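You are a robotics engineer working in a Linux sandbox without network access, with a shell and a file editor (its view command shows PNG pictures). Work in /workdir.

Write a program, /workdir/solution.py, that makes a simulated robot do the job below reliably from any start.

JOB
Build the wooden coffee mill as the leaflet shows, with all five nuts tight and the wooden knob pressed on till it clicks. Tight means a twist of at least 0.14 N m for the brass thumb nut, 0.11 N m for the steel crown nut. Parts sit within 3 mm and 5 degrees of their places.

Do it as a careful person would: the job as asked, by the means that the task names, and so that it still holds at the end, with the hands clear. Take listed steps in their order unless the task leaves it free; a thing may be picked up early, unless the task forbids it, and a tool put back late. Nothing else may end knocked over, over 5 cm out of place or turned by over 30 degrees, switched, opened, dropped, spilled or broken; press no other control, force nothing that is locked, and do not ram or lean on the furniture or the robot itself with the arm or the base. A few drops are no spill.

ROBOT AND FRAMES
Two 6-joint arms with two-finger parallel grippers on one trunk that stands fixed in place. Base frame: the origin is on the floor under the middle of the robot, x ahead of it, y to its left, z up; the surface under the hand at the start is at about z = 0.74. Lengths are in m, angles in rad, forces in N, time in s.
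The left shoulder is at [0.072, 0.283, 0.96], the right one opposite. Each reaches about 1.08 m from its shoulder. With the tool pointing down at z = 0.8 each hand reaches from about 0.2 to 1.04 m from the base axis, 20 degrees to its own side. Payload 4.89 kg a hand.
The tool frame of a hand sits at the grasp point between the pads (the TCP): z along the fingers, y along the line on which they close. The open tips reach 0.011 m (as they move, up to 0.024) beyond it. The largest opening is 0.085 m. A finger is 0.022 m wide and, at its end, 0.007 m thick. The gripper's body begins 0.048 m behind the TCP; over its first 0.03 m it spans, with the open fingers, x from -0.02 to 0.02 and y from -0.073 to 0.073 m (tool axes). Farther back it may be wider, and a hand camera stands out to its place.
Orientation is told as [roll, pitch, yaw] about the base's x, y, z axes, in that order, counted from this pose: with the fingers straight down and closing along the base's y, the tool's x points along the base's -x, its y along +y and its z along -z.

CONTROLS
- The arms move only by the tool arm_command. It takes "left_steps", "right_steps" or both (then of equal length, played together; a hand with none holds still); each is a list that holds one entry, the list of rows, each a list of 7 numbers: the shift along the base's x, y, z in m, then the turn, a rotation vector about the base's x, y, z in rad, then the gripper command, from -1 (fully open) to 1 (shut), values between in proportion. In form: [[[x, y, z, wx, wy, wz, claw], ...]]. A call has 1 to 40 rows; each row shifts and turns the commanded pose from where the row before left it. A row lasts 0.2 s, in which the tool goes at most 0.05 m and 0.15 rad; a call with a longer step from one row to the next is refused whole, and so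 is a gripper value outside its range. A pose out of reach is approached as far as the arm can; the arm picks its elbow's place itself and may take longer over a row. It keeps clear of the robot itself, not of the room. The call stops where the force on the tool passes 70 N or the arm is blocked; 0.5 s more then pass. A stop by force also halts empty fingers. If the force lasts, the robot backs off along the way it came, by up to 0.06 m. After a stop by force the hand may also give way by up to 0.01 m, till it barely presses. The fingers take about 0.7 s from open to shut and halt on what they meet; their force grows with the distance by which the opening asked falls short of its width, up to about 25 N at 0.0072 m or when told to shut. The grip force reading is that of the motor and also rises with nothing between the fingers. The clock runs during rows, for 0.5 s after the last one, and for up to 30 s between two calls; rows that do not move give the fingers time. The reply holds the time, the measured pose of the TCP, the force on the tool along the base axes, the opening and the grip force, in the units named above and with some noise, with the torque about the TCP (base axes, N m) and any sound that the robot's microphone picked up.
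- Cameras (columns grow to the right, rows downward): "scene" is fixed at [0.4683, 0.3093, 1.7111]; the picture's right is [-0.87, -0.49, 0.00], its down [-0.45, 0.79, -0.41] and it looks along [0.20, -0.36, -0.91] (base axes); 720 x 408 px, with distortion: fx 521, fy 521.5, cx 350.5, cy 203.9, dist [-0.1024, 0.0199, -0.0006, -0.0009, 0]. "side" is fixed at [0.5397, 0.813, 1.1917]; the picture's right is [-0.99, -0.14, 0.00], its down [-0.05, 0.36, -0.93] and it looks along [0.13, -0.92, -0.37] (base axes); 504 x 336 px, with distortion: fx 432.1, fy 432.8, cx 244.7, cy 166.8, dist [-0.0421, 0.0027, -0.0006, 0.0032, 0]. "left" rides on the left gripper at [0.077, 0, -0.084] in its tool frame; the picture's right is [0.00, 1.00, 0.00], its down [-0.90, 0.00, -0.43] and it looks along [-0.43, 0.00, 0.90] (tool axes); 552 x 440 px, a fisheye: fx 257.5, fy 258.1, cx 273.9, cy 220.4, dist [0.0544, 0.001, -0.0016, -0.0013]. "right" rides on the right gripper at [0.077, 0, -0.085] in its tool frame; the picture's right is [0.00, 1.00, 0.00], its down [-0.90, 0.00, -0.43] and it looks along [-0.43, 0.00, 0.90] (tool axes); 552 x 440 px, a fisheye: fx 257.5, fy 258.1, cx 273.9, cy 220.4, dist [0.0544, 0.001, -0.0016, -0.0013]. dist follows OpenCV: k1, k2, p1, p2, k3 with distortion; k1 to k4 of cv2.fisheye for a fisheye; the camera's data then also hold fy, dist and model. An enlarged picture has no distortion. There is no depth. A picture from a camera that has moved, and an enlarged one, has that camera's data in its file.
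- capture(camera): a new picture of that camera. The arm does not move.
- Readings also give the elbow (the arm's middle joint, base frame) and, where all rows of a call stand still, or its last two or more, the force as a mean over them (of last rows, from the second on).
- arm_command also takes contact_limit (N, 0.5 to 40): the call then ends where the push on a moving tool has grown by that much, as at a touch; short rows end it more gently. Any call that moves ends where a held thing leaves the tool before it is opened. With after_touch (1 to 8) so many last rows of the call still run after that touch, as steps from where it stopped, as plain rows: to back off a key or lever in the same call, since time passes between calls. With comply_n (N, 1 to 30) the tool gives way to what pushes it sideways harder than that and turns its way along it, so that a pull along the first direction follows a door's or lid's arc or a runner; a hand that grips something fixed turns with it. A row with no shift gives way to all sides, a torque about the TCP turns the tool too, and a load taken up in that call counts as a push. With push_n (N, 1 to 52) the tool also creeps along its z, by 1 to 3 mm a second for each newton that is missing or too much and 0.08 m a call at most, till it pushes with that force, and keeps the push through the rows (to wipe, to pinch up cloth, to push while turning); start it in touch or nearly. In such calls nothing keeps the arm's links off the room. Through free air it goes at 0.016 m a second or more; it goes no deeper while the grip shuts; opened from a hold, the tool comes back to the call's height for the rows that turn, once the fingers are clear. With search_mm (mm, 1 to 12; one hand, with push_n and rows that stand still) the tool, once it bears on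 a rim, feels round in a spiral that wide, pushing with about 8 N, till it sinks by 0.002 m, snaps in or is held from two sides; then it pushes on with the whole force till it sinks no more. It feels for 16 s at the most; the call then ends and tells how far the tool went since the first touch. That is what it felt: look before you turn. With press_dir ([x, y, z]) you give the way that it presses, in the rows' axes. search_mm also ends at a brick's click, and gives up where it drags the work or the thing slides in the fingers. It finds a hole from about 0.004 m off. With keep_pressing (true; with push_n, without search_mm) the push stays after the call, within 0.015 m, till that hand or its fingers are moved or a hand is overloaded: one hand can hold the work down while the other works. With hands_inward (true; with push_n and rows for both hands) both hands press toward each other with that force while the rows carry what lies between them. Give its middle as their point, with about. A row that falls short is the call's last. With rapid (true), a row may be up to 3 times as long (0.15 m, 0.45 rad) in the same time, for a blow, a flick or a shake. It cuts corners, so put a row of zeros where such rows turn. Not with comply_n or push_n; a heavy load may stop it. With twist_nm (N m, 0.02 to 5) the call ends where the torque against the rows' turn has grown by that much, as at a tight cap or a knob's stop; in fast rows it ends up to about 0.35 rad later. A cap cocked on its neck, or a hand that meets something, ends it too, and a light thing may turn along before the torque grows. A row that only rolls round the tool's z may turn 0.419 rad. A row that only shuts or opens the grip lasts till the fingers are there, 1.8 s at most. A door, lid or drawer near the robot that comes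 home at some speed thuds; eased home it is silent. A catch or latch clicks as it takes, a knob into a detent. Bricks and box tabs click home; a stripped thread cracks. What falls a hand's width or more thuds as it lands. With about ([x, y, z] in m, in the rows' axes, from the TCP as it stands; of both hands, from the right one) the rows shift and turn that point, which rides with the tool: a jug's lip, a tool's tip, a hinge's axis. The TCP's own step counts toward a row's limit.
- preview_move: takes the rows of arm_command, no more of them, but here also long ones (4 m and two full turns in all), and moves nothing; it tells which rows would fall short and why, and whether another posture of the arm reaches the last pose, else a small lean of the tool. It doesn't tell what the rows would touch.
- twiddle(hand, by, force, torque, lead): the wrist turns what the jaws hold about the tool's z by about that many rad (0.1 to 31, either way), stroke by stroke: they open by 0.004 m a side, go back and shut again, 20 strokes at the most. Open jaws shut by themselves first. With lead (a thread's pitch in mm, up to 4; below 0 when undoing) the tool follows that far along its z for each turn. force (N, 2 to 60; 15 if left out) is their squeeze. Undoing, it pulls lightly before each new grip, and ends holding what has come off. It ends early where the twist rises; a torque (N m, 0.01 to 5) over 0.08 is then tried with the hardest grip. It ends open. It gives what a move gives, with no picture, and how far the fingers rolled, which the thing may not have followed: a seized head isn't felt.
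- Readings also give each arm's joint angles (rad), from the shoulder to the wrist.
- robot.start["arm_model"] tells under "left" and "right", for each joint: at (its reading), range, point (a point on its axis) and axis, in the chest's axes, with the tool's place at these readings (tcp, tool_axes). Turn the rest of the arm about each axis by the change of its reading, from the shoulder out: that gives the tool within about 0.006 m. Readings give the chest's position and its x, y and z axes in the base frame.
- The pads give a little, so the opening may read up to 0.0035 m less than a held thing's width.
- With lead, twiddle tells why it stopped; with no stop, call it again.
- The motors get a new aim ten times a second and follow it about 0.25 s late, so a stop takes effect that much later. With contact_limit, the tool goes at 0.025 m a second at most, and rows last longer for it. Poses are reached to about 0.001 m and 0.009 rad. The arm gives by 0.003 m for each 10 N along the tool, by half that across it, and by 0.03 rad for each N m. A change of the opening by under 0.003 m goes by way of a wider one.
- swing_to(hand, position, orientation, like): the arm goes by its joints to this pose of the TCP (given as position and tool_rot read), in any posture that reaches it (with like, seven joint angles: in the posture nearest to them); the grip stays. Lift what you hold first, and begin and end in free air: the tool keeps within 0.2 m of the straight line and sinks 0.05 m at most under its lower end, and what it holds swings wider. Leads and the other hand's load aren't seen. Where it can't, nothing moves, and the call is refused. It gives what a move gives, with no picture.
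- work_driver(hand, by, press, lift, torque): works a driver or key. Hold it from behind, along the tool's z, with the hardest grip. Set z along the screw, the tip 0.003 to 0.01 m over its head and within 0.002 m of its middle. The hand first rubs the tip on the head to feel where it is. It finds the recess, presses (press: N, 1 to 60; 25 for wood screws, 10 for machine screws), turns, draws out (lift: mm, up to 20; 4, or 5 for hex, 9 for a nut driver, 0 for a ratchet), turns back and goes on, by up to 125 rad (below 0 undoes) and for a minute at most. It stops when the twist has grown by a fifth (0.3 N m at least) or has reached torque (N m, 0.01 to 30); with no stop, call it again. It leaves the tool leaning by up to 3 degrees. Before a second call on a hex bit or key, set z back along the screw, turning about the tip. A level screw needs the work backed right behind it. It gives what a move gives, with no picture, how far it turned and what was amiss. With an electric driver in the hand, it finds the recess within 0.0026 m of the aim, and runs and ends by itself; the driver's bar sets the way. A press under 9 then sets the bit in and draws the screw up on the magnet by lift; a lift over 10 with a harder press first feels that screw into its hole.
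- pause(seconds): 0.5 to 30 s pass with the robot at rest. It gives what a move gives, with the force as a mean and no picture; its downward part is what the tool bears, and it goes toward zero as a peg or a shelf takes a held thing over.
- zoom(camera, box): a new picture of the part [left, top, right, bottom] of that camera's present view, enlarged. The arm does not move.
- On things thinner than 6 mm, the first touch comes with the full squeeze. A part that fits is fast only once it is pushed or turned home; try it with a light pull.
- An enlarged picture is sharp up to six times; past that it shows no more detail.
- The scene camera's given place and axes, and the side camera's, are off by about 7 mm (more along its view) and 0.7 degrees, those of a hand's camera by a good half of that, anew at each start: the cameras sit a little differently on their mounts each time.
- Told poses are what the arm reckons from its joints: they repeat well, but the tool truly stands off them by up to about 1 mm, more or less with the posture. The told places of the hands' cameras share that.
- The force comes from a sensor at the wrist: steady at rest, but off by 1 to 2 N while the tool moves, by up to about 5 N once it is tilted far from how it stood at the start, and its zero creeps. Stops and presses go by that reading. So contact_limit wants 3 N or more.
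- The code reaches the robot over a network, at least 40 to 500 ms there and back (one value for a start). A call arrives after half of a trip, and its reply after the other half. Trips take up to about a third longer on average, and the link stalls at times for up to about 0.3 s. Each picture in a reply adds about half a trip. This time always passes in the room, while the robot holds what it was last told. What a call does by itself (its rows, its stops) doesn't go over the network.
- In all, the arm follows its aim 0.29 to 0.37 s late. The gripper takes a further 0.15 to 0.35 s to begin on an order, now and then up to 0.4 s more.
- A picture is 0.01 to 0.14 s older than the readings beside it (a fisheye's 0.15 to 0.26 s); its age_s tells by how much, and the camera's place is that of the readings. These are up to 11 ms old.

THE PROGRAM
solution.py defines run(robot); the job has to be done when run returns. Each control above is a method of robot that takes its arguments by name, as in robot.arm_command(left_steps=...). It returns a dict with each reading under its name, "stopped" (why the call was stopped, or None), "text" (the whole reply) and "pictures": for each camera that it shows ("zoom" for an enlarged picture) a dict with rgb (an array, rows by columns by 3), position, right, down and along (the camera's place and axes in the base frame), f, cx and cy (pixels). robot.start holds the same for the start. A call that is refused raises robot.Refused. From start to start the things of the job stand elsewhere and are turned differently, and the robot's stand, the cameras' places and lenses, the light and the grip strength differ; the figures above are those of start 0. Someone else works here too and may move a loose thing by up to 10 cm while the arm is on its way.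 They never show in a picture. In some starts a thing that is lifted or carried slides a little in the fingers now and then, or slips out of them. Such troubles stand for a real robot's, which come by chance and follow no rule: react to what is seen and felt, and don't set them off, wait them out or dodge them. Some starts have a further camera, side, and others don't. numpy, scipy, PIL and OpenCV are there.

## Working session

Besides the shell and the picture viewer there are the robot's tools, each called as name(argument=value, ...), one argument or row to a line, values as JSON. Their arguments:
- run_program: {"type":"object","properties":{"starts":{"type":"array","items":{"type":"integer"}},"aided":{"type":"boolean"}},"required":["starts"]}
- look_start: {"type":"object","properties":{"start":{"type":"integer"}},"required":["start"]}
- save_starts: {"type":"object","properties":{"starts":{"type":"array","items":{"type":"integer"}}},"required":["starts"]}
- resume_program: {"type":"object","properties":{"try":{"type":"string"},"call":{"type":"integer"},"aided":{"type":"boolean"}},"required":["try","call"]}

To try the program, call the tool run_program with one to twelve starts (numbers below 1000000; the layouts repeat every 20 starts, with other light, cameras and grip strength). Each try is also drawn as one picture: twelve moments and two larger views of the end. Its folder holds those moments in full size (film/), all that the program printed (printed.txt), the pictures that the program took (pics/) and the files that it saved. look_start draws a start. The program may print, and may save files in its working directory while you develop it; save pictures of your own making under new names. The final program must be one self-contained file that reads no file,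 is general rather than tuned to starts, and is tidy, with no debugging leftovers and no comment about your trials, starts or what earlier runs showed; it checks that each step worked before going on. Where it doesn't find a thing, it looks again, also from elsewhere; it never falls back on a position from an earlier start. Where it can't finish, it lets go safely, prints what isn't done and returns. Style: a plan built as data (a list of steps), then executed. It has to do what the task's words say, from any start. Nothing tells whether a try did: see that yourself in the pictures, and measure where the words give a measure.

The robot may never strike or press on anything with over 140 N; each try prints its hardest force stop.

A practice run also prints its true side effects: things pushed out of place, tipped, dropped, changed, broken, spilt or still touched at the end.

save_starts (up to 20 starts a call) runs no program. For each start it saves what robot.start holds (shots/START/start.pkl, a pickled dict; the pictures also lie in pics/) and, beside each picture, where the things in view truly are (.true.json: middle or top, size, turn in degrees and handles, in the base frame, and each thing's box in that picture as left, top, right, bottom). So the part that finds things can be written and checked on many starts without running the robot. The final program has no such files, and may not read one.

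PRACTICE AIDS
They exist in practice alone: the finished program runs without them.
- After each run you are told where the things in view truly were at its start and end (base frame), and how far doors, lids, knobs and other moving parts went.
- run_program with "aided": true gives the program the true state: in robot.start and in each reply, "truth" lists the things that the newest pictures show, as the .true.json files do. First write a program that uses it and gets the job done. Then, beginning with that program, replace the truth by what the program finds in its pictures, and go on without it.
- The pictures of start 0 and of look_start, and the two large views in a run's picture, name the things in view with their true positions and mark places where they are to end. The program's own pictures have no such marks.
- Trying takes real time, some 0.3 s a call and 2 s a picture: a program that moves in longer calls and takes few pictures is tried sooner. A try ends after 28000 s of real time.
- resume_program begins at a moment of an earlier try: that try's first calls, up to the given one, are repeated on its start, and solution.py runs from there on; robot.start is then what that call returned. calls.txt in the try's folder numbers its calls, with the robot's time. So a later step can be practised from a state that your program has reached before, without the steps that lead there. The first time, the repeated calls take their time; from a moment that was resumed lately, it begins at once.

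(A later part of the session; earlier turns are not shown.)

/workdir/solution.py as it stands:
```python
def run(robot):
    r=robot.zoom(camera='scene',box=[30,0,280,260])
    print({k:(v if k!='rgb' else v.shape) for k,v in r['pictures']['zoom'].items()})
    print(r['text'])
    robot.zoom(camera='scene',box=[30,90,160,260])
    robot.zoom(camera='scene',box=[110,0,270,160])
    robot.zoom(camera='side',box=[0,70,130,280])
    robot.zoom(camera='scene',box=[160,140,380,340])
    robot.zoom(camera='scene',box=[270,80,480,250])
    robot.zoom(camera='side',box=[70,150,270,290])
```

View /workdir/runs/002_start0/film.png

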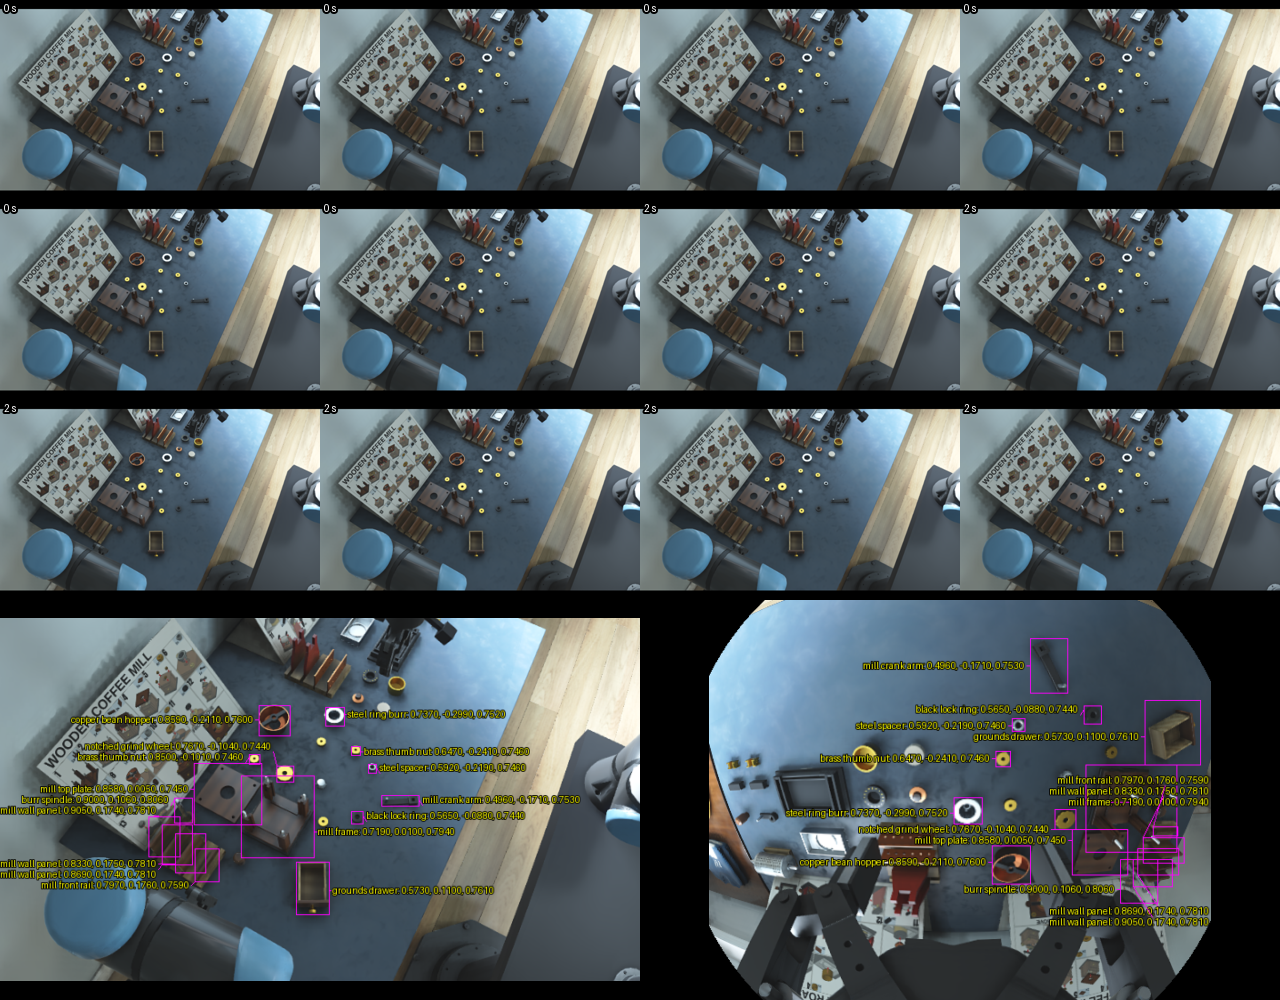

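View /workdir/runs/002_start0/pics/003_zoom.png

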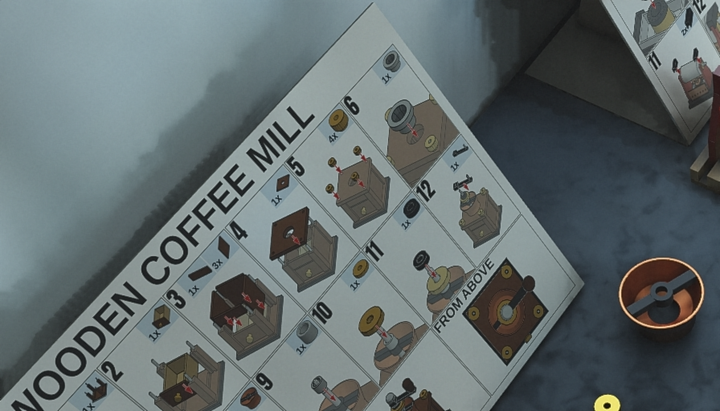

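View /workdir/runs/002_start0/pics/007_zoom.png

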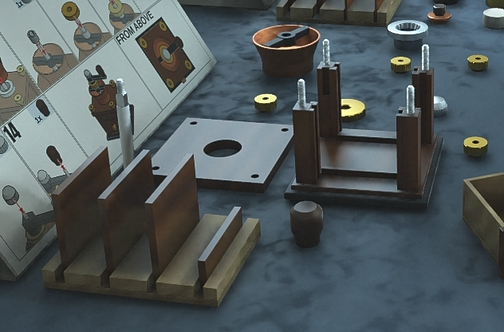

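```bash
cd /workdir; mkdir -p dev; cat > dev/lib0.py <<'E'
import numpy as np, cv2, math, pickle
from scipy.spatial.transform import Rotation as Rot
R0=np.diag([-1.0,1.0,-1.0])
def rpy2R(rpy): return Rot.from_euler('xyz',rpy).as_matrix()@R0
class Arm:
    def __init__(s,robot,name):
        s.r=robot; s.n=name; s.last=robot.start; s.g=-1.0
        s.p=np.array(robot.start[name+'_position']); s.R=rpy2R(robot.start[name+'_tool_rot'])
    def go(s,p=None,rpy=None,g=None,step=0.04,rstep=0.12,hold=0,**kw):
        p=s.p if p is None else np.array(p,float); R=s.R if rpy is None else rpy2R(rpy)
        if g is not None: s.g=g
        d=p-s.p; w=Rot.from_matrix(R@s.R.T).as_rotvec()
        n=max(1,int(math.ceil(max(np.linalg.norm(d)/step,np.linalg.norm(w)/rstep))))
        rows=[[*(d/n),*(w/n),s.g]]*n+[[0,0,0,0,0,0,s.g]]*hold
        rows=[[float(x) for x in r] for r in rows]
        for i in range(0,len(rows),40):
            s.last=s.r.arm_command(**{s.n+'_steps':[rows[i:i+40]]},**kw)
        s.p=np.array(s.last[s.n+'_position']); s.R=rpy2R(s.last[s.n+'_tool_rot'])
        return s.last
def proj(c,P):
    P=np.atleast_2d(P)-c['position']; x=P@c['right']; y=P@c['down']; z=P@c['along']
    if c.get('model')=='fisheye':
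        r=np.hypot(x,y)+1e-12; t=np.arctan2(r,z); k=c['dist']; td=t*(1+k[0]*t**2+k[1]*t**4+k[2]*t**6+k[3]*t**8)
        u,v=x/r*td,y/r*td
    else:
        u,v=x/z,y/z
        if c.get('model')=='radial':
            k=c['dist']; r2=u*u+v*v; f=1+k[0]*r2+k[1]*r2**2+k[4]*r2**3
            u,v=u*f+2*k[2]*u*v+k[3]*(r2+2*u*u),v*f+k[2]*(r2+2*v*v)+2*k[3]*u*v
    return np.stack([u*c['f']+c['cx'],v*c.get('fy',c['f'])+c['cy']],-1)
E
cat dev/lib0.py > solution.py; cat >> solution.py <<'E'
def run(robot):
    L=Arm(robot,'left')
    r=L.go([0.82,0.17,1.03],[0,-0.45,0],hold=2)
    print(r['text']); print(r.keys(), r['pictures'].keys())
    print(r.get('truth'))
    c=robot.capture(camera='left'); print(c['text'])
    for box in ([150,60,400,260],[180,100,280,180],[270,100,370,180],[180,160,280,240],[270,160,370,240]):
        z=robot.zoom(camera='left',box=box); print(z['text'], {k:v for k,v in z['pictures']['zoom'].items() if k!='rgb'})
E
```

```text
(no output)
```

run_program(
  starts=[0],
  aided=true,
)

```text
start 0: the program ran to its end; ended at 4 s after 7 calls; force stops 0; side effects: none; picture: runs/003_start0/film.png
truly, at the start (base frame, m): mill frame middle [0.719, 0.01, 0.794], turned 91.0 degrees; grounds drawer middle [0.573, 0.11, 0.761], turned -150.0 degrees; mill wall panel middle [0.833, 0.175, 0.781], turned -91.0 degrees; mill wall panel middle [0.869, 0.174, 0.781], turned -91.0 degrees; mill wall panel middle [0.905, 0.174, 0.781], turned -91.0 degrees; mill front rail middle [0.797, 0.176, 0.759], turned -91.0 degrees; mill top plate middle [0.858, 0.005, 0.745], turned -90.0 degrees; steel ring burr middle [0.737, -0.299, 0.752], turned 25.0 degrees; burr spindle middle [0.9, 0.106, 0.806], turned -91.0 degrees; copper bean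 hopper middle [0.859, -0.211, 0.76], turned 66.0 degrees; steel spacer middle [0.592, -0.219, 0.746], turned 93.0 degrees; notched grind wheel middle [0.767, -0.104, 0.744], turned -13.0 degrees; black lock ring middle [0.565, -0.088, 0.744], turned -153.0 degrees; mill crank arm middle [0.496, -0.171, 0.753], turned 32.0 degrees; brass thumb nut middle [0.647, -0.241, 0.746], turned 93.0 degrees; brass thumb nut middle [0.85, -0.101, 0.746], turned 143.0 degrees
truly, at the end (base frame, m): mill frame middle [0.719, 0.01, 0.794], turned 91.0 degrees; grounds drawer middle [0.573, 0.11, 0.761], turned -150.0 degrees; mill wall panel middle [0.833, 0.175, 0.781], turned -91.0 degrees; mill wall panel middle [0.869, 0.174, 0.781], turned -91.0 degrees; mill wall panel middle [0.905, 0.174, 0.781], turned -91.0 degrees; mill front rail middle [0.797, 0.176, 0.759], turned -91.0 degrees; mill top plate middle [0.858, 0.005, 0.745], turned -90.0 degrees; steel ring burr middle [0.737, -0.299, 0.752], turned 25.0 degrees; burr spindle middle [0.9, 0.106, 0.806], turned -91.0 degrees; copper bean hopper middle [0.859, -0.211, 0.76], turned 66.0 degrees; steel spacer middle [0.592, -0.219, 0.746], turned 93.0 degrees; notched grind wheel middle [0.767, -0.104, 0.744], turned -13.0 degrees; black lock ring middle [0.565, -0.088, 0.744], turned -153.0 degrees; mill crank arm middle [0.496, -0.171, 0.753], turned 32.0 degrees; brass thumb nut middle [0.647, -0.241, 0.746], turned 93.0 degrees; brass thumb nut middle [0.85, -0.101, 0.746], turned 143.0 degrees
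0.109], 'yaw': -91.0, 'tilt': 0, 'foot_top_z': [0.751, 0.86]}, {'name': 'copper bean hopper', 'centre': [0.859, -0.211, 0.76], 'size': [0.076, 0.076, 0.04], 'yaw': 66.0, 'tilt': 0, 'foot_top_z': [0.74, 0.78]}, {'name': 'steel spacer', 'centre': [0.592, -0.219, 0.746], 'size': [0.018, 0.018, 0.012], 'yaw': 93.0, 'tilt': 0, 'foot_top_z': [0.74, 0.752]}, {'name': 'notched grind wheel', 'centre': [0.767, -0.104, 0.744], 'size': [0.04, 0.04, 0.008], 'yaw': -13.0, 'tilt': 0, 'foot_top_z': [0.74, 0.748]}, {'name': 'black lock ring', 'centre': [0.565, -0.088, 0.744], 'size': [0.026, 0.026, 0.008], 'yaw': -153.0, 'tilt': 0, 'foot_top_z': [0.74, 0.748]}, {'name': 'mill crank arm', 'centre': [0.496, -0.171, 0.753], 'size': [0.082, 0.02, 0.026], 'yaw': 32.0, 'tilt': 0, 'foot_top_z': [0.74, 0.766]}, {'name': 'brass thumb nut', 'centre': [0.647, -0.241, 0.746], 'size': [0.022, 0.022, 0.013], 'yaw': 93.0, 'tilt': 0, 'foot_top_z': [0.74, 0.753]}, {'name': 'brass thumb nut', 'centre': [0.85, -0.101, 0.746], 'size': [0.022, 0.022, 0.013], 'yaw': 143.0, 'tilt': 0, 'foot_top_z': [0.74, 0.753]}]
taken
1.82 times; it has an f, cx and cy of its own {'position': array([0.7131, 0.1688, 1.0731]), 'right': array([-0.0022,  1.    ,  0.0031]), 'down': array([ 0.6283, -0.001 ,  0.7781]), 'along': array([ 0.7781,  0.0037, -0.6282]), 'f': 467.6, 'cx': 272.9, 'cy': 414.1, 'age_s': 0.238}
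4.99 times; it has an f, cx and cy of its own {'position': array([0.7131, 0.1688, 1.0731]), 'right': array([-0.0022,  1.    ,  0.0031]), 'down': array([ 0.6283, -0.001 ,  0.778 ]), 'along': array([ 0.778 ,  0.0037, -0.6283]), 'f': 1284.1, 'cx': 519.2, 'cy': 709.5, 'age_s': 0.237}
4.97 times; it has an f, cx and cy of its own {'position': array([0.7131, 0.1688, 1.0731]), 'right': array([-0.0022,  1.    ,  0.0032]), 'down': array([ 0.6283, -0.001 ,  0.778 ]), 'along': array([ 0.778 ,  0.0037, -0.6283]), 'f': 1279.9, 'cx': 20.6, 'cy': 708.7, 'age_s': 0.249}
5.24 times; it has an f, cx and cy of its own {'position': array([0.7131, 0.1688, 1.0731]), 'right': array([-0.0022,  1.    ,  0.0032]), 'down': array([ 0.6284, -0.001 ,  0.778 ]), 'along': array([ 0.778 ,  0.0037, -0.6284]), 'f': 1350.3, 'cx': 519.5, 'cy': 389.2, 'age_s': 0.248}
5.23 times; it has an f, cx and cy of its own {'position': array([0.7131, 0.1688, 1.0731]), 'right': array([-0.0022,  1.    ,  0.0032]), 'down': array([ 0.6284, -0.0011,  0.778 ]), 'along': array([ 0.778 ,  0.0037, -0.6284]), 'f': 1345.6, 'cx': 20.4, 'cy': 389.2, 'age_s': 0.248}
```

```bash
cd /workdir; head -c 1500 runs/003_start0/printed.txt; ls runs/003_start0/pics; cat > dev/mont.py <<'E'
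import sys,cv2,numpy as np
out=sys.argv[1]; cols=int(sys.argv[2]); fs=sys.argv[3:]
ims=[cv2.imread(f) for f in fs]
h=max(i.shape[0] for i in ims); w=max(i.shape[1] for i in ims)
rows=(len(ims)+cols-1)//cols
M=np.zeros((rows*h,cols*w,3),np.uint8)
for k,(i,f) in enumerate(zip(ims,fs)):
    i=i.copy(); cv2.putText(i,f.split('/')[-1][:-4],(4,14),0,0.45,(0,255,255),1)
    M[k//cols*h:k//cols*h+i.shape[0],k%cols*w:k%cols*w+i.shape[1]]=i
cv2.imwrite(out,M)
E
python3 dev/mont.py my/m.png 2 runs/003_start0/pics/00[2-7]*.png
```

```text
time: 2.5
left_position: [0.8193, 0.1694, 1.0297]
left_tool_rot: [0.003, -0.45, 0.002]
left_contact_force: [-0.2, 0.1, 0.0]
left_mean force: [0.58, 0.13, 0.24]
left_torque: [-0.05, 0.01, -0.06]
left_opening: 0.0853
left_grasp_force: 0.2
left_joint angles: [0.175, 0.553, 0.0, 1.319, 2.316, 1.651, 0.159]
left_elbow: [0.279, 0.3739, 1.322]
right_position: [0.6237, -0.3142, 1.0277]
right_tool_rot: [0.002, -0.002, 0.0]
right_contact_force: [0.3, -0.2, -0.3]
right_mean force: [0.42, -0.2, 0.05]
right_torque: [0.04, 0.05, 0.0]
right_opening: 0.0853
right_grasp_force: 0.0
right_joint angles: [-0.051, 0.19, 0.0, 1.658, 1.85, 1.569, -0.051]
right_elbow: [0.1409, -0.417, 1.3769]
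left joints allow a turn about the tool's z of: [3.142, -2.793]
chest position: [-0.0, -0.0001, 0.96]
chest axes: [[1.0, -0.0001, 0.0], [0.0001, 1.0, 0.0], [0.0, 0.0, 1.0]]
dict_keys(['stopped', 'text', 'time', 'left_position', 'left_tool_rot', 'left_contact_force', 'left_mean force', 'left_torque', 'left_opening', 'left_grasp_force', 'left_joint angles', 'left_elbow', 'right_position', 'right_tool_rot', 'right_contact_force', 'right_mean force', 'right_torque', 'right_opening', 'right_grasp_force', 'right_joint angles', 'right_elbow', "left joints allow a turn about the tool's z of", 'chest position', 'chest axes', 'truth', 'pictures']) dict_keys([])
[{'name': 'mill frame', 'centre': [0.719, 0.01, 0.794], 'size': [0.124, 0.124, 0.108], 'yaw': 91.0, 'tilt': 0, 'foot_top_z': [0.74, 0.848]}, {'name': 'grounds draw000_left.json
000_left.png
000_right.json
000_right.png
000_scene.json
000_scene.png
000_side.json
000_side.png
002_left.json
002_left.png
003_zoom.json
003_zoom.png
004_zoom.json
004_zoom.png
005_zoom.json
005_zoom.png
006_zoom.json
006_zoom.png
007_zoom.json
007_zoom.png
```

View /workdir/my/m.png

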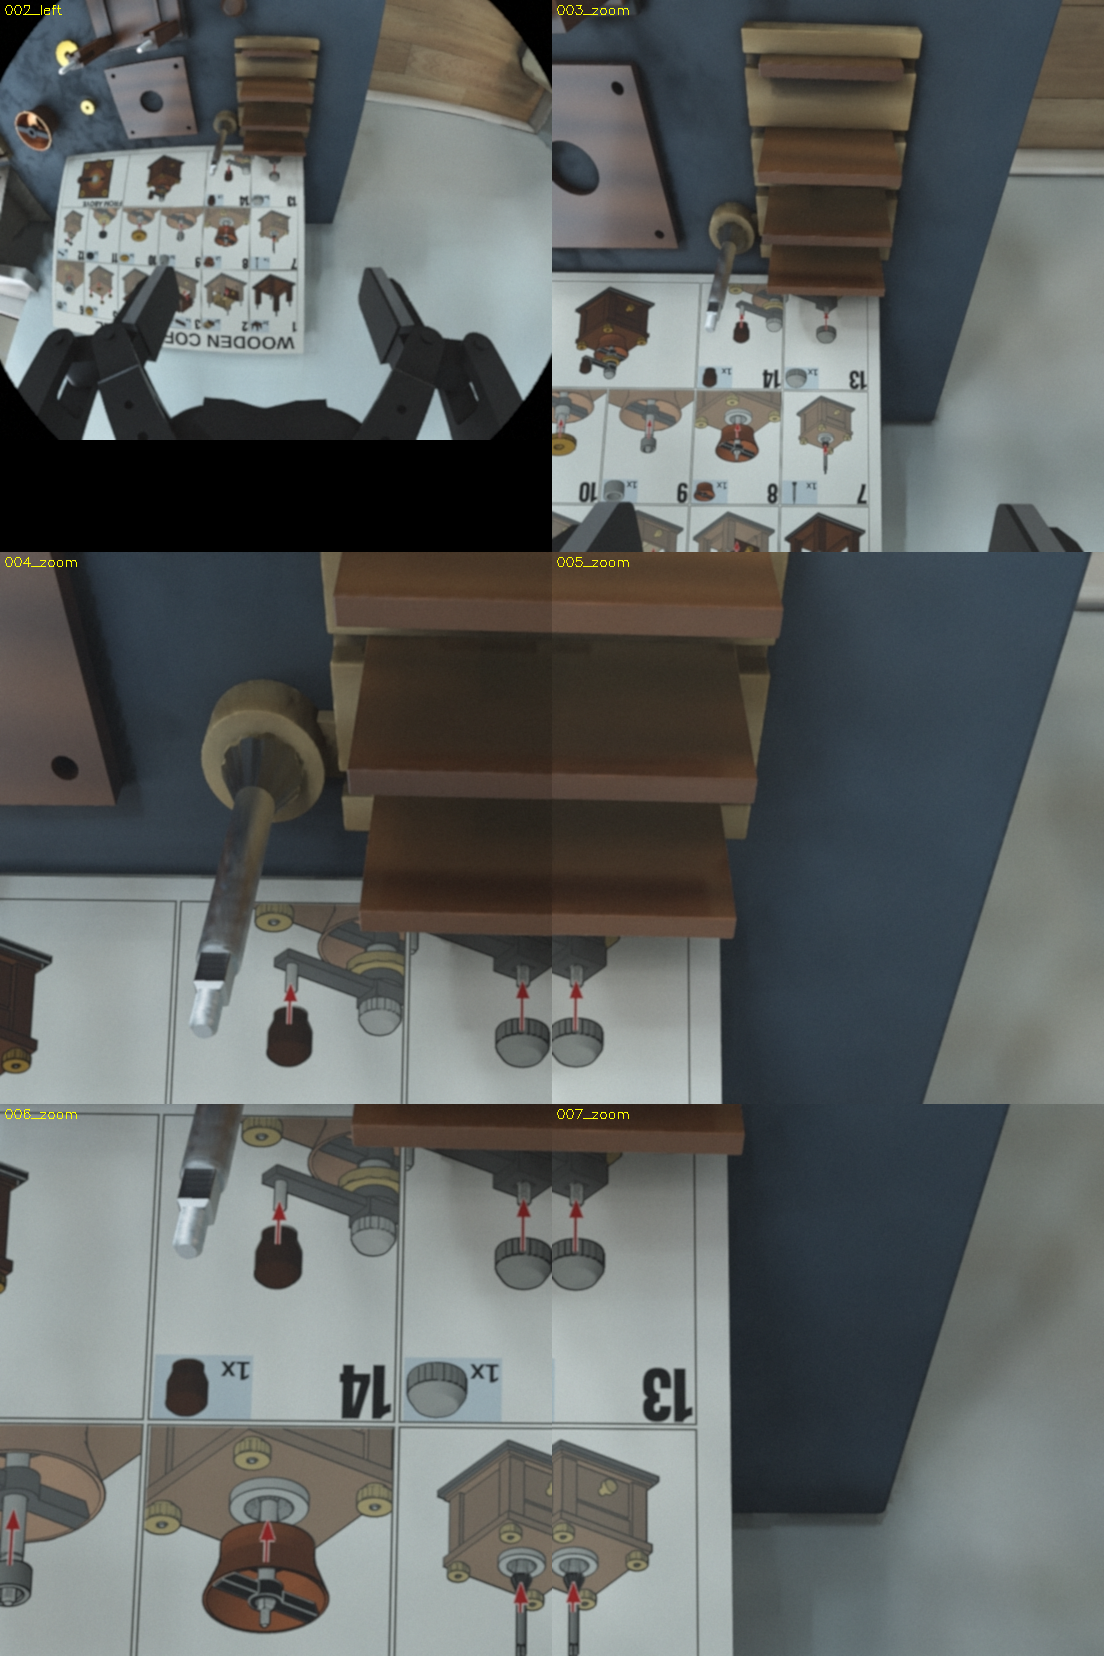

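```bash
cd /workdir; cat dev/lib0.py > solution.py; cat >> solution.py <<'E'
def run(robot):
    L=Arm(robot,'left')
    r=L.go([0.84,0.07,1.10],[0,-0.6,0],hold=2)
    c=robot.capture(camera='left')['pictures']['left']
    T=[]
    for v in (100,165,230):
        for u in (370,305,240,175):
            z=robot.zoom(camera='left',box=[u-42,v-42,u+42,v+42])
E
```

```text
(no output)
```

run_program(
  starts=[0],
)

```text
start 0: the program ran to its end; ended at 7 s after 14 calls; force stops 0; side effects: none; picture: runs/004_start0/film.png
truly, at the start (base frame, m): mill frame middle [0.719, 0.01, 0.794], turned 91.0 degrees; grounds drawer middle [0.573, 0.11, 0.761], turned -150.0 degrees; mill wall panel middle [0.833, 0.175, 0.781], turned -91.0 degrees; mill wall panel middle [0.869, 0.174, 0.781], turned -91.0 degrees; mill wall panel middle [0.905, 0.174, 0.781], turned -91.0 degrees; mill front rail middle [0.797, 0.176, 0.759], turned -91.0 degrees; mill top plate middle [0.858, 0.005, 0.745], turned -90.0 degrees; steel ring burr middle [0.737, -0.299, 0.752], turned 25.0 degrees; burr spindle middle [0.9, 0.106, 0.806], turned -91.0 degrees; copper bean hopper middle [0.859, -0.211, 0.76], turned 66.0 degrees; steel spacer middle [0.592, -0.219, 0.746], turned 93.0 degrees; notched grind wheel middle [0.767, -0.104, 0.744], turned -13.0 degrees; black lock ring middle [0.565, -0.088, 0.744], turned -153.0 degrees; mill crank arm middle [0.496, -0.171, 0.753], turned 32.0 degrees; brass thumb nut middle [0.647, -0.241, 0.746], turned 93.0 degrees; brass thumb nut middle [0.85, -0.101, 0.746], turned 143.0 degrees
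truly, at the end (base frame, m): mill frame middle [0.719, 0.01, 0.794], turned 91.0 degrees; grounds drawer middle [0.573, 0.11, 0.761], turned -150.0 degrees; mill wall panel middle [0.833, 0.175, 0.781], turned -91.0 degrees; mill wall panel middle [0.869, 0.174, 0.781], turned -91.0 degrees; mill wall panel middle [0.905, 0.174, 0.781], turned -91.0 degrees; mill front rail middle [0.797, 0.176, 0.759], turned -91.0 degrees; mill top plate middle [0.858, 0.005, 0.745], turned -90.0 degrees; steel ring burr middle [0.737, -0.299, 0.752], turned 25.0 degrees; burr spindle middle [0.9, 0.106, 0.806], turned -91.0 degrees; copper bean hopper middle [0.859, -0.211, 0.76], turned 66.0 degrees; steel spacer middle [0.592, -0.219, 0.746], turned 93.0 degrees; notched grind wheel middle [0.767, -0.104, 0.744], turned -13.0 degrees; black lock ring middle [0.565, -0.088, 0.744], turned -153.0 degrees; mill crank arm middle [0.496, -0.171, 0.753], turned 32.0 degrees; brass thumb nut middle [0.647, -0.241, 0.746], turned 93.0 degrees; brass thumb nut middle [0.85, -0.101, 0.746], turned 143.0 degrees
```

```bash
cd /workdir; python3 - <<'E'
import cv2,glob,numpy as np
fs=sorted(glob.glob('runs/004_start0/pics/*zoom.png'))
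ims=[cv2.imread(f)[::-1,::-1] for f in fs]
rows=[np.hstack(ims[k:k+4]) for k in (8,4,0)]
M=np.vstack(rows); M=np.clip(M*1.35,0,255).astype(np.uint8)
cv2.imwrite('my/leaf_all.png',cv2.resize(M,None,fx=0.6,fy=0.6,interpolation=cv2.INTER_AREA)); cv2.imwrite('my/leaf_full.png',M)
E
```

```text
(no output)
```

View /workdir/my/leaf_full.png

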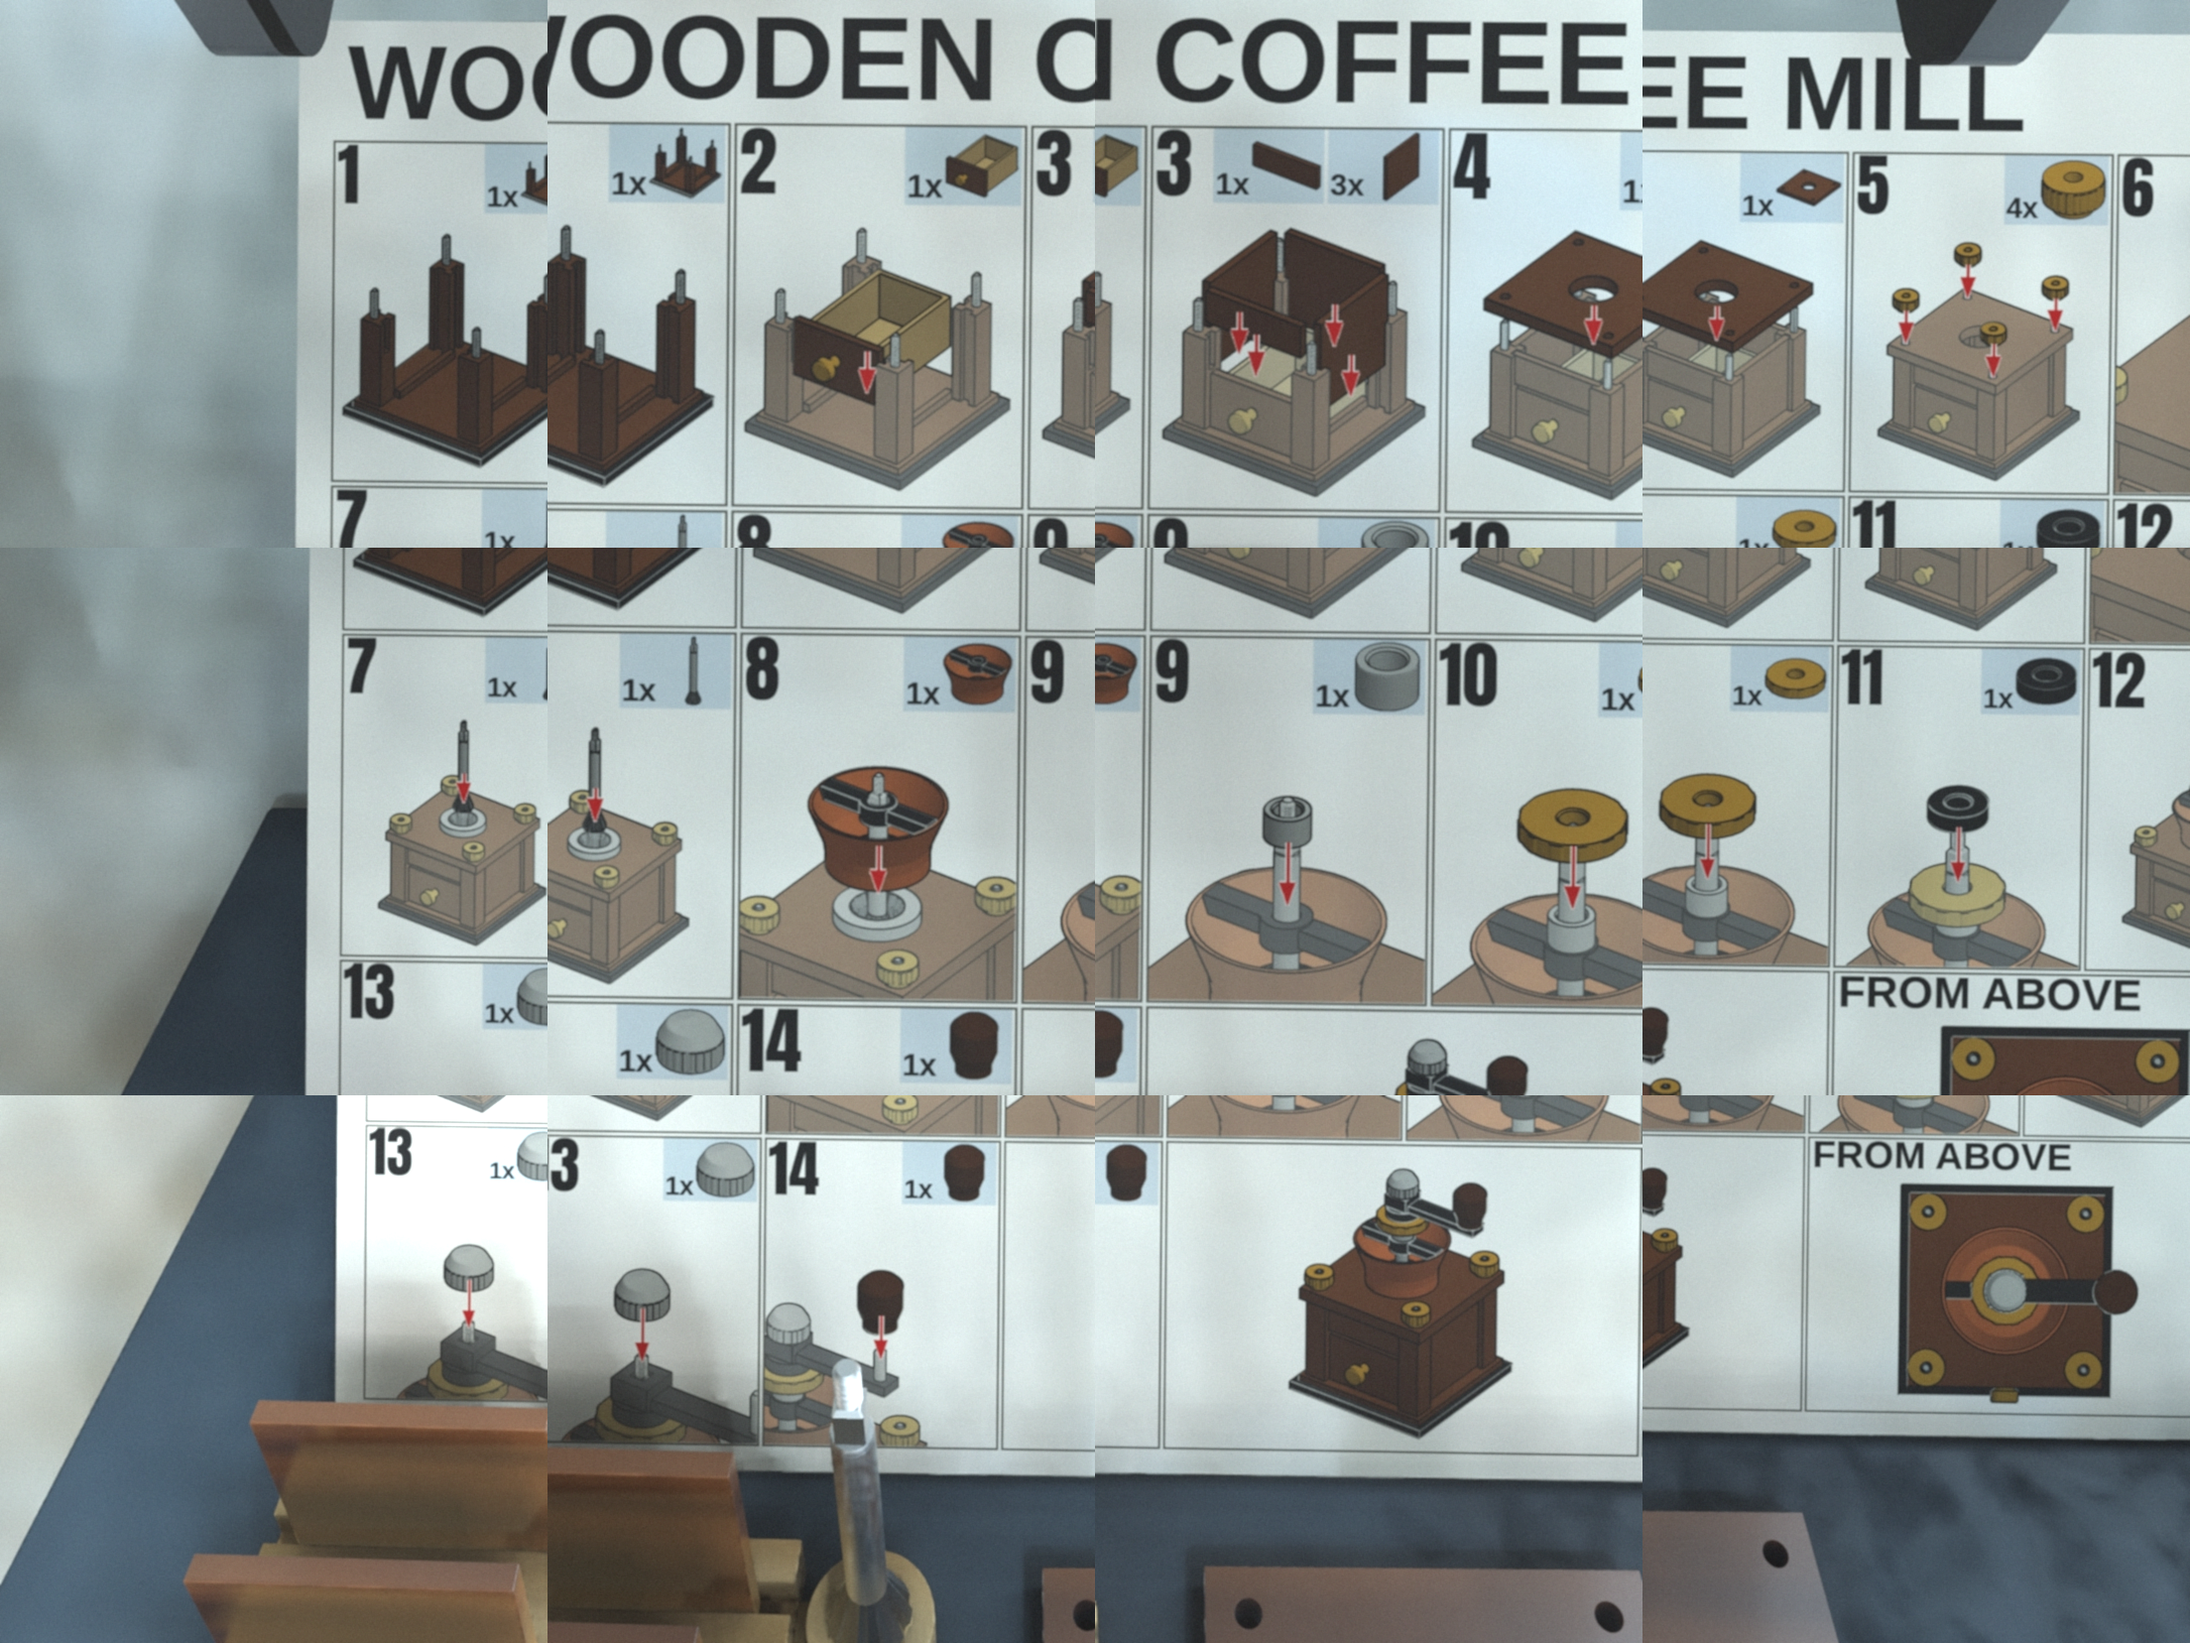

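```bash
cd /workdir; cat > dev/truth.py <<'E'
import json,glob
def truth(i):
    T={}
    for f in glob.glob(f'/workdir/shots/{i}/pics/*.true.json'):
        for t in json.load(open(f))['things']:
            T[(t['name'],tuple(t['centre']))]=t
    return list(T.values())
E
python3 - <<'E'
import sys; sys.path.insert(0,'dev')
from truth import truth
import numpy as np
names={}
for i in range(20):
    for t in truth(i): names.setdefault(t['name'],[]).append((i,t))
for n,l in names.items():
    C=np.array([t['centre'] for _,t in l])
    print(n,len(l),C.min(0),C.max(0),{tuple(t['size']) for _,t in l},{tuple(t['foot_top_z']) for _,t in l})
for n in ['mill frame','grounds drawer','mill top plate','burr spindle','mill front rail','mill crank arm']:
    print(n); print('  ',' | '.join(f"{i}: {t['centre'][0]:.3f} {t['centre'][1]:.3f} {t['yaw']:.0f}" for i,t in names[n]))
E
```

```text
mill frame 20 [ 0.403 -0.083  0.794] [0.719 0.137 0.794] {(0.124, 0.124, 0.108)} {(0.74, 0.848)}
grounds drawer 20 [0.385 0.09  0.761] [0.592 0.296 0.761] {(0.068, 0.107, 0.042)} {(0.74, 0.782)}
mill wall panel 60 [0.573 0.084 0.781] [0.905 0.313 0.781] {(0.077, 0.006, 0.069)} {(0.746, 0.815)}
mill front rail 20 [0.538 0.079 0.759] [0.797 0.309 0.759] {(0.077, 0.006, 0.025)} {(0.746, 0.771)}
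mill top plate 20 [ 0.689 -0.085  0.745] [0.858 0.128 0.745] {(0.114, 0.114, 0.01)} {(0.74, 0.75)}
steel ring burr 20 [ 0.477 -0.318  0.752] [0.936 0.002 0.752] {(0.048, 0.048, 0.024)} {(0.74, 0.764)}
burr spindle 20 [0.63  0.026 0.806] [0.9   0.245 0.806] {(0.021, 0.021, 0.109)} {(0.751, 0.86)}
copper bean hopper 20 [ 0.527 -0.398  0.76 ] [ 0.953 -0.107  0.76 ] {(0.076, 0.076, 0.04)} {(0.74, 0.78)}
steel spacer 20 [ 0.36  -0.387  0.746] [0.98  0.122 0.746] {(0.018, 0.018, 0.012)} {(0.74, 0.752)}
notched grind wheel 20 [ 0.357 -0.299  0.744] [0.912 0.022 0.744] {(0.04, 0.04, 0.008)} {(0.74, 0.748)}
black lock ring 20 [ 0.408 -0.327  0.744] [0.796 0.141 0.744] {(0.026, 0.026, 0.008)} {(0.74, 0.748)}
mill crank arm 20 [ 0.361 -0.334  0.753] [0.865 0.113 0.753] {(0.082, 0.02, 0.026)} {(0.74, 0.766)}
brass thumb nut 40 [ 0.373 -0.42   0.746] [0.85  0.214 0.746] {(0.022, 0.022, 0.013)} {(0.74, 0.753)}
mill frame
   0: 0.719 0.010 91 | 1: 0.403 0.008 -89 | 2: 0.586 0.056 -97 | 3: 0.570 -0.083 -90 | 4: 0.627 -0.043 157 | 5: 0.582 -0.018 69 | 6: 0.597 0.007 110 | 7: 0.578 -0.004 -83 | 8: 0.432 -0.049 92 | 9: 0.607 0.106 -83 | 10: 0.564 -0.012 7 | 11: 0.645 0.064 -111 | 12: 0.656 -0.022 -99 | 13: 0.448 0.137 86 | 14: 0.534 -0.051 -82 | 15: 0.549 0.049 -30 | 16: 0.709 0.055 -90 | 17: 0.475 -0.067 -128 | 18: 0.662 -0.058 -92 | 19: 0.516 0.017 -92
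grounds drawer
   0: 0.573 0.110 -150 | 1: 0.494 0.202 61 | 2: 0.449 0.237 75 | 3: 0.512 0.101 71 | 4: 0.561 0.137 -7 | 5: 0.385 0.127 -35 | 6: 0.537 0.186 115 | 7: 0.550 0.190 -94 | 8: 0.385 0.090 -91 | 9: 0.424 0.155 15 | 10: 0.415 0.179 45 | 11: 0.496 0.226 82 | 12: 0.592 0.181 -50 | 13: 0.399 0.296 41 | 14: 0.455 0.163 -109 | 15: 0.512 0.237 -128 | 16: 0.551 0.175 -180 | 17: 0.576 0.114 1 | 18: 0.495 0.145 139 | 19: 0.462 0.226 -115
mill top plate
   0: 0.858 0.005 -90 | 1: 0.691 0.012 -90 | 2: 0.763 0.032 -2 | 3: 0.707 -0.085 -92 | 4: 0.791 -0.029 -80 | 5: 0.751 0.081 -79 | 6: 0.759 0.021 -85 | 7: 0.748 0.022 -74 | 8: 0.698 -0.078 -95 | 9: 0.760 0.128 -88 | 10: 0.708 0.005 -90 | 11: 0.808 0.065 -94 | 12: 0.808 0.005 -90 | 13: 0.689 0.113 -174 | 14: 0.711 -0.026 -85 | 15: 0.767 -0.018 -93 | 16: 0.847 0.063 -87 | 17: 0.756 -0.080 -89 | 18: 0.811 -0.028 -90 | 19: 0.708 0.005 -90
burr spindle
   0: 0.900 0.106 -91 | 1: 0.740 0.155 -90 | 2: 0.729 0.170 -87 | 3: 0.724 0.036 -105 | 4: 0.803 0.095 -90 | 5: 0.661 0.202 -89 | 6: 0.801 0.147 -83 | 7: 0.784 0.163 -75 | 8: 0.630 0.083 -99 | 9: 0.696 0.245 -88 | 10: 0.720 0.127 -82 | 11: 0.803 0.181 -100 | 12: 0.803 0.111 -96 | 13: 0.702 0.228 -92 | 14: 0.661 0.083 -103 | 15: 0.811 0.099 -101 | 16: 0.824 0.190 -100 | 17: 0.784 0.026 -82 | 18: 0.805 0.096 -101 | 19: 0.665 0.140 -90
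mill front rail
   0: 0.797 0.176 -91 | 1: 0.636 0.223 -90 | 2: 0.622 0.233 -87 | 3: 0.641 0.129 -105 | 4: 0.699 0.163 -90 | 5: 0.556 0.269 -89 | 6: 0.689 0.202 -83 | 7: 0.666 0.203 -75 | 8: 0.538 0.166 -99 | 9: 0.590 0.309 -88 | 10: 0.608 0.181 -82 | 11: 0.712 0.266 -100 | 12: 0.707 0.190 -96 | 13: 0.600 0.300 -92 | 14: 0.575 0.172 -103 | 15: 0.721 0.185 -101 | 16: 0.733 0.274 -100 | 17: 0.671 0.079 -82 | 18: 0.715 0.182 -101 | 19: 0.561 0.208 -90
mill crank arm
   0: 0.496 -0.171 32 | 1: 0.547 -0.169 -89 | 2: 0.459 0.113 173 | 3: 0.535 -0.235 -103 | 4: 0.455 -0.098 -43 | 5: 0.394 -0.134 -153 | 6: 0.696 -0.197 61 | 7: 0.680 -0.137 -160 | 8: 0.607 -0.181 -10 | 9: 0.671 -0.027 92 | 10: 0.865 -0.250 -10 | 11: 0.657 -0.086 156 | 12: 0.649 -0.176 -20 | 13: 0.645 -0.035 -99 | 14: 0.370 0.014 125 | 15: 0.727 -0.167 -100 | 16: 0.625 -0.149 -100 | 17: 0.361 -0.237 110 | 18: 0.733 -0.334 38 | 19: 0.613 -0.280 -46
```

View /workdir/my/scenes1.png

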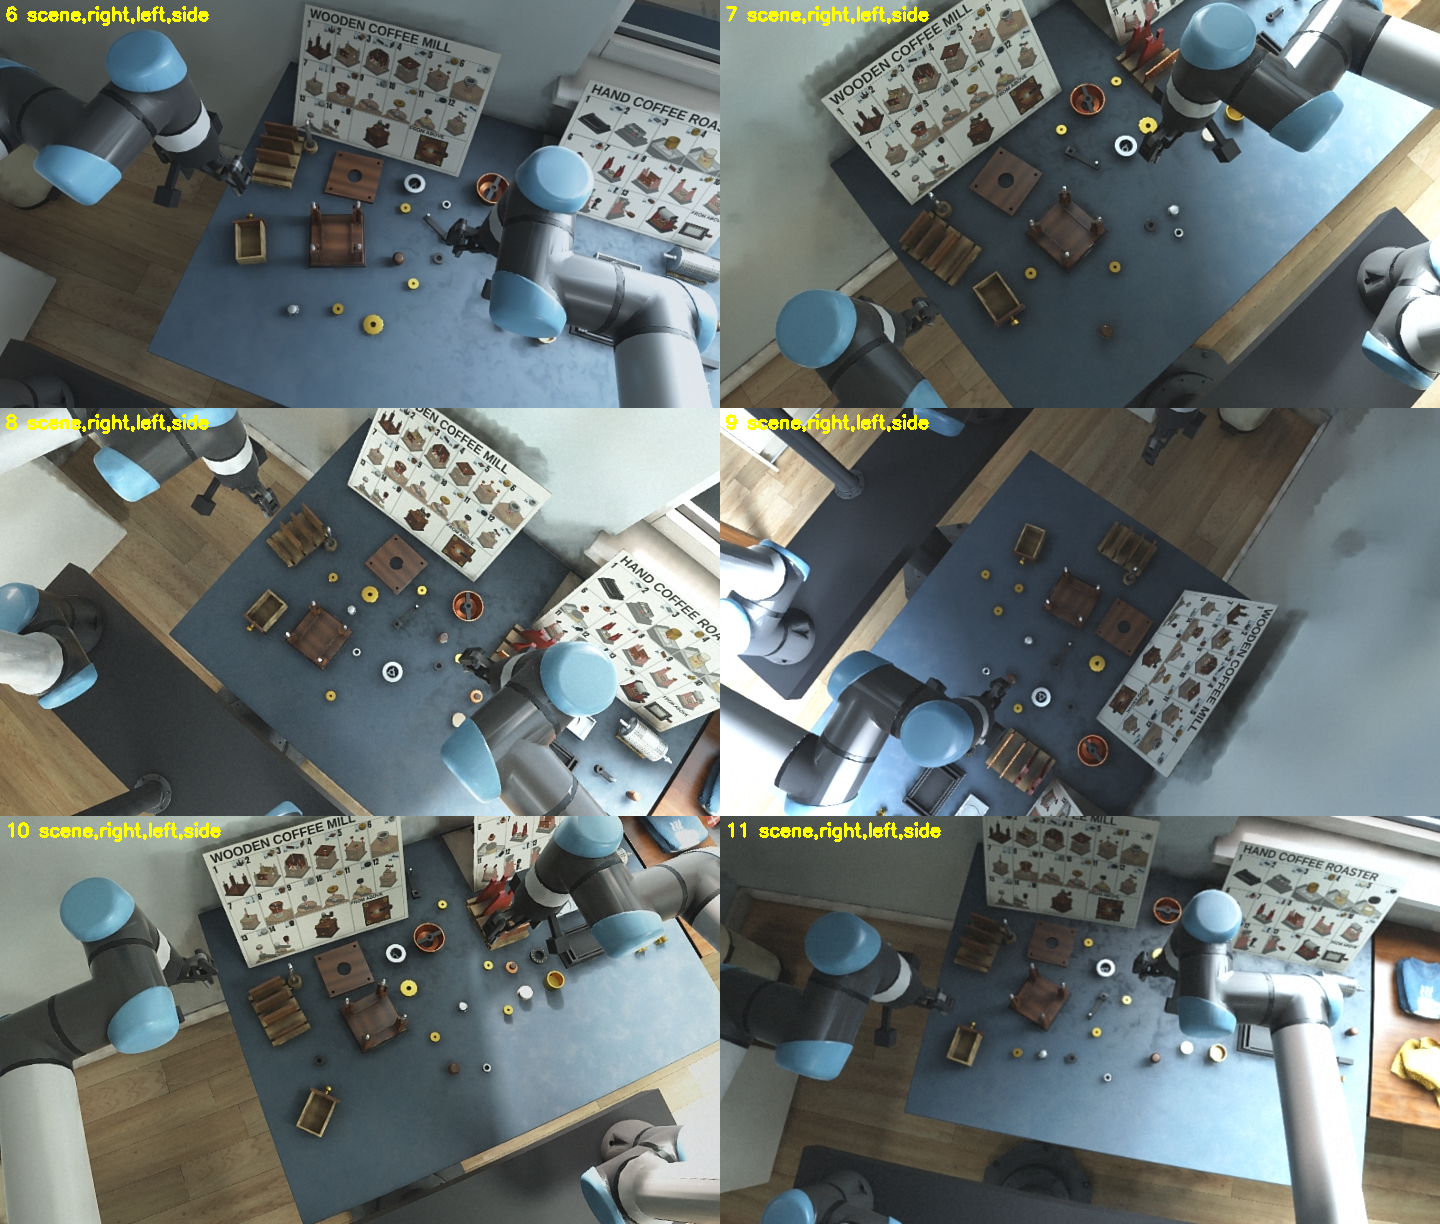

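```bash
cd /workdir; cat >> dev/lib0.py <<'E'
def campose(robot,arm):
    c=dict(robot.start['pictures'][arm.n]); 
    p0=np.array(robot.start[arm.n+'_position']); Rs=rpy2R(robot.start[arm.n+'_tool_rot'])
    M=arm.R@Rs.T
    c['position']=arm.p+M@(c['position']-p0)
    for k in ('right','down','along'): c[k]=M@c[k]
    return c
def zoom_at(robot,arm,P,r):
    c=campose(robot,arm); P=np.array(P,float)
    d=P-c['position']; d/=np.linalg.norm(d)
    a=np.cross(d,c['down']); a/=np.linalg.norm(a); b=np.cross(d,a)
    uv=proj(c,np.array([P+r*a,P-r*a,P+r*b,P-r*b]))
    lo=uv.min(0); hi=uv.max(0)
    box=[int(max(0,lo[0])),int(max(0,lo[1])),int(min(551,hi[0])),int(min(439,hi[1]))]
    return robot.zoom(camera=arm.n,box=box)['pictures']['zoom']
def view(arm,P,dist,yaw,pitch=0.0,off=0.0):
    R=rpy2R([0,pitch,yaw]); a=math.radians(25.5)-off
    al=R@np.array([-math.sin(a),0,math.cos(a)])
    cam=np.array(P)-al*dist
    return arm.go(cam-R@np.array([0.077,0,-0.084]),[0,pitch,yaw],hold=2)
E
cat dev/lib0.py > solution.py; cat >> solution.py <<'E'
def run(robot):
    L=Arm(robot,'left'); R=Arm(robot,'right')
    L.go([0.84,0.07,1.10],[0,-0.6,0],hold=2)
    for b in ([95,190,175,270],[95,125,175,205]): robot.zoom(camera='left',box=b)
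    F=[0.719,0.01,0.79]
    for yaw,pitch in ((0,0),(0,0.44),(-0.785,0),(-1.57,0),(-0.785,-0.5)):
        view(L,F,0.24,yaw,pitch); zoom_at(robot,L,F,0.09)
    for P,r,d in (([0.573,0.11,0.76],0.065,0.2),([0.9,0.106,0.80],0.06,0.22),([0.85,0.175,0.78],0.08,0.24),([0.858,0.005,0.75],0.08,0.24)):
        for yaw,pitch in ((0,0),(-0.785,-0.4)):
            L.go(L.p+[0,0,0.05])
            view(L,P,d,yaw,pitch); zoom_at(robot,L,P,r)
    L.go([0.6,0.35,1.05],[0,0,0])
    c=robot.start['pictures']['scene']
    def onplane(u,v,z):
        from scipy.optimize import least_squares
        return np.append(least_squares(lambda x:proj(c,[x[0],x[1],z])[0]-[u,v],[0.6,0]).x,z)
    for P,r in (([0.737,-0.299,0.752],0.035),([0.859,-0.211,0.76],0.05),([0.592,-0.219,0.746],0.02),([0.767,-0.104,0.744],0.03),([0.565,-0.088,0.744],0.02),([0.496,-0.171,0.753],0.05),([0.647,-0.241,0.746],0.02),(onplane(361,186,0.75),0.025),(onplane(269,270,0.76),0.03)):
        print(P)
        for yaw,pitch in ((0,0.3),(0.3,-0.5)):
            R.go([R.p[0],R.p[1],0.95])
            near=np.hypot(P[0]-0.72,P[1]-0.05)<0.2
            view(R,P,0.26 if near else 0.19,yaw,pitch); zoom_at(robot,R,P,r)
E
```

```text
(no output)
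```

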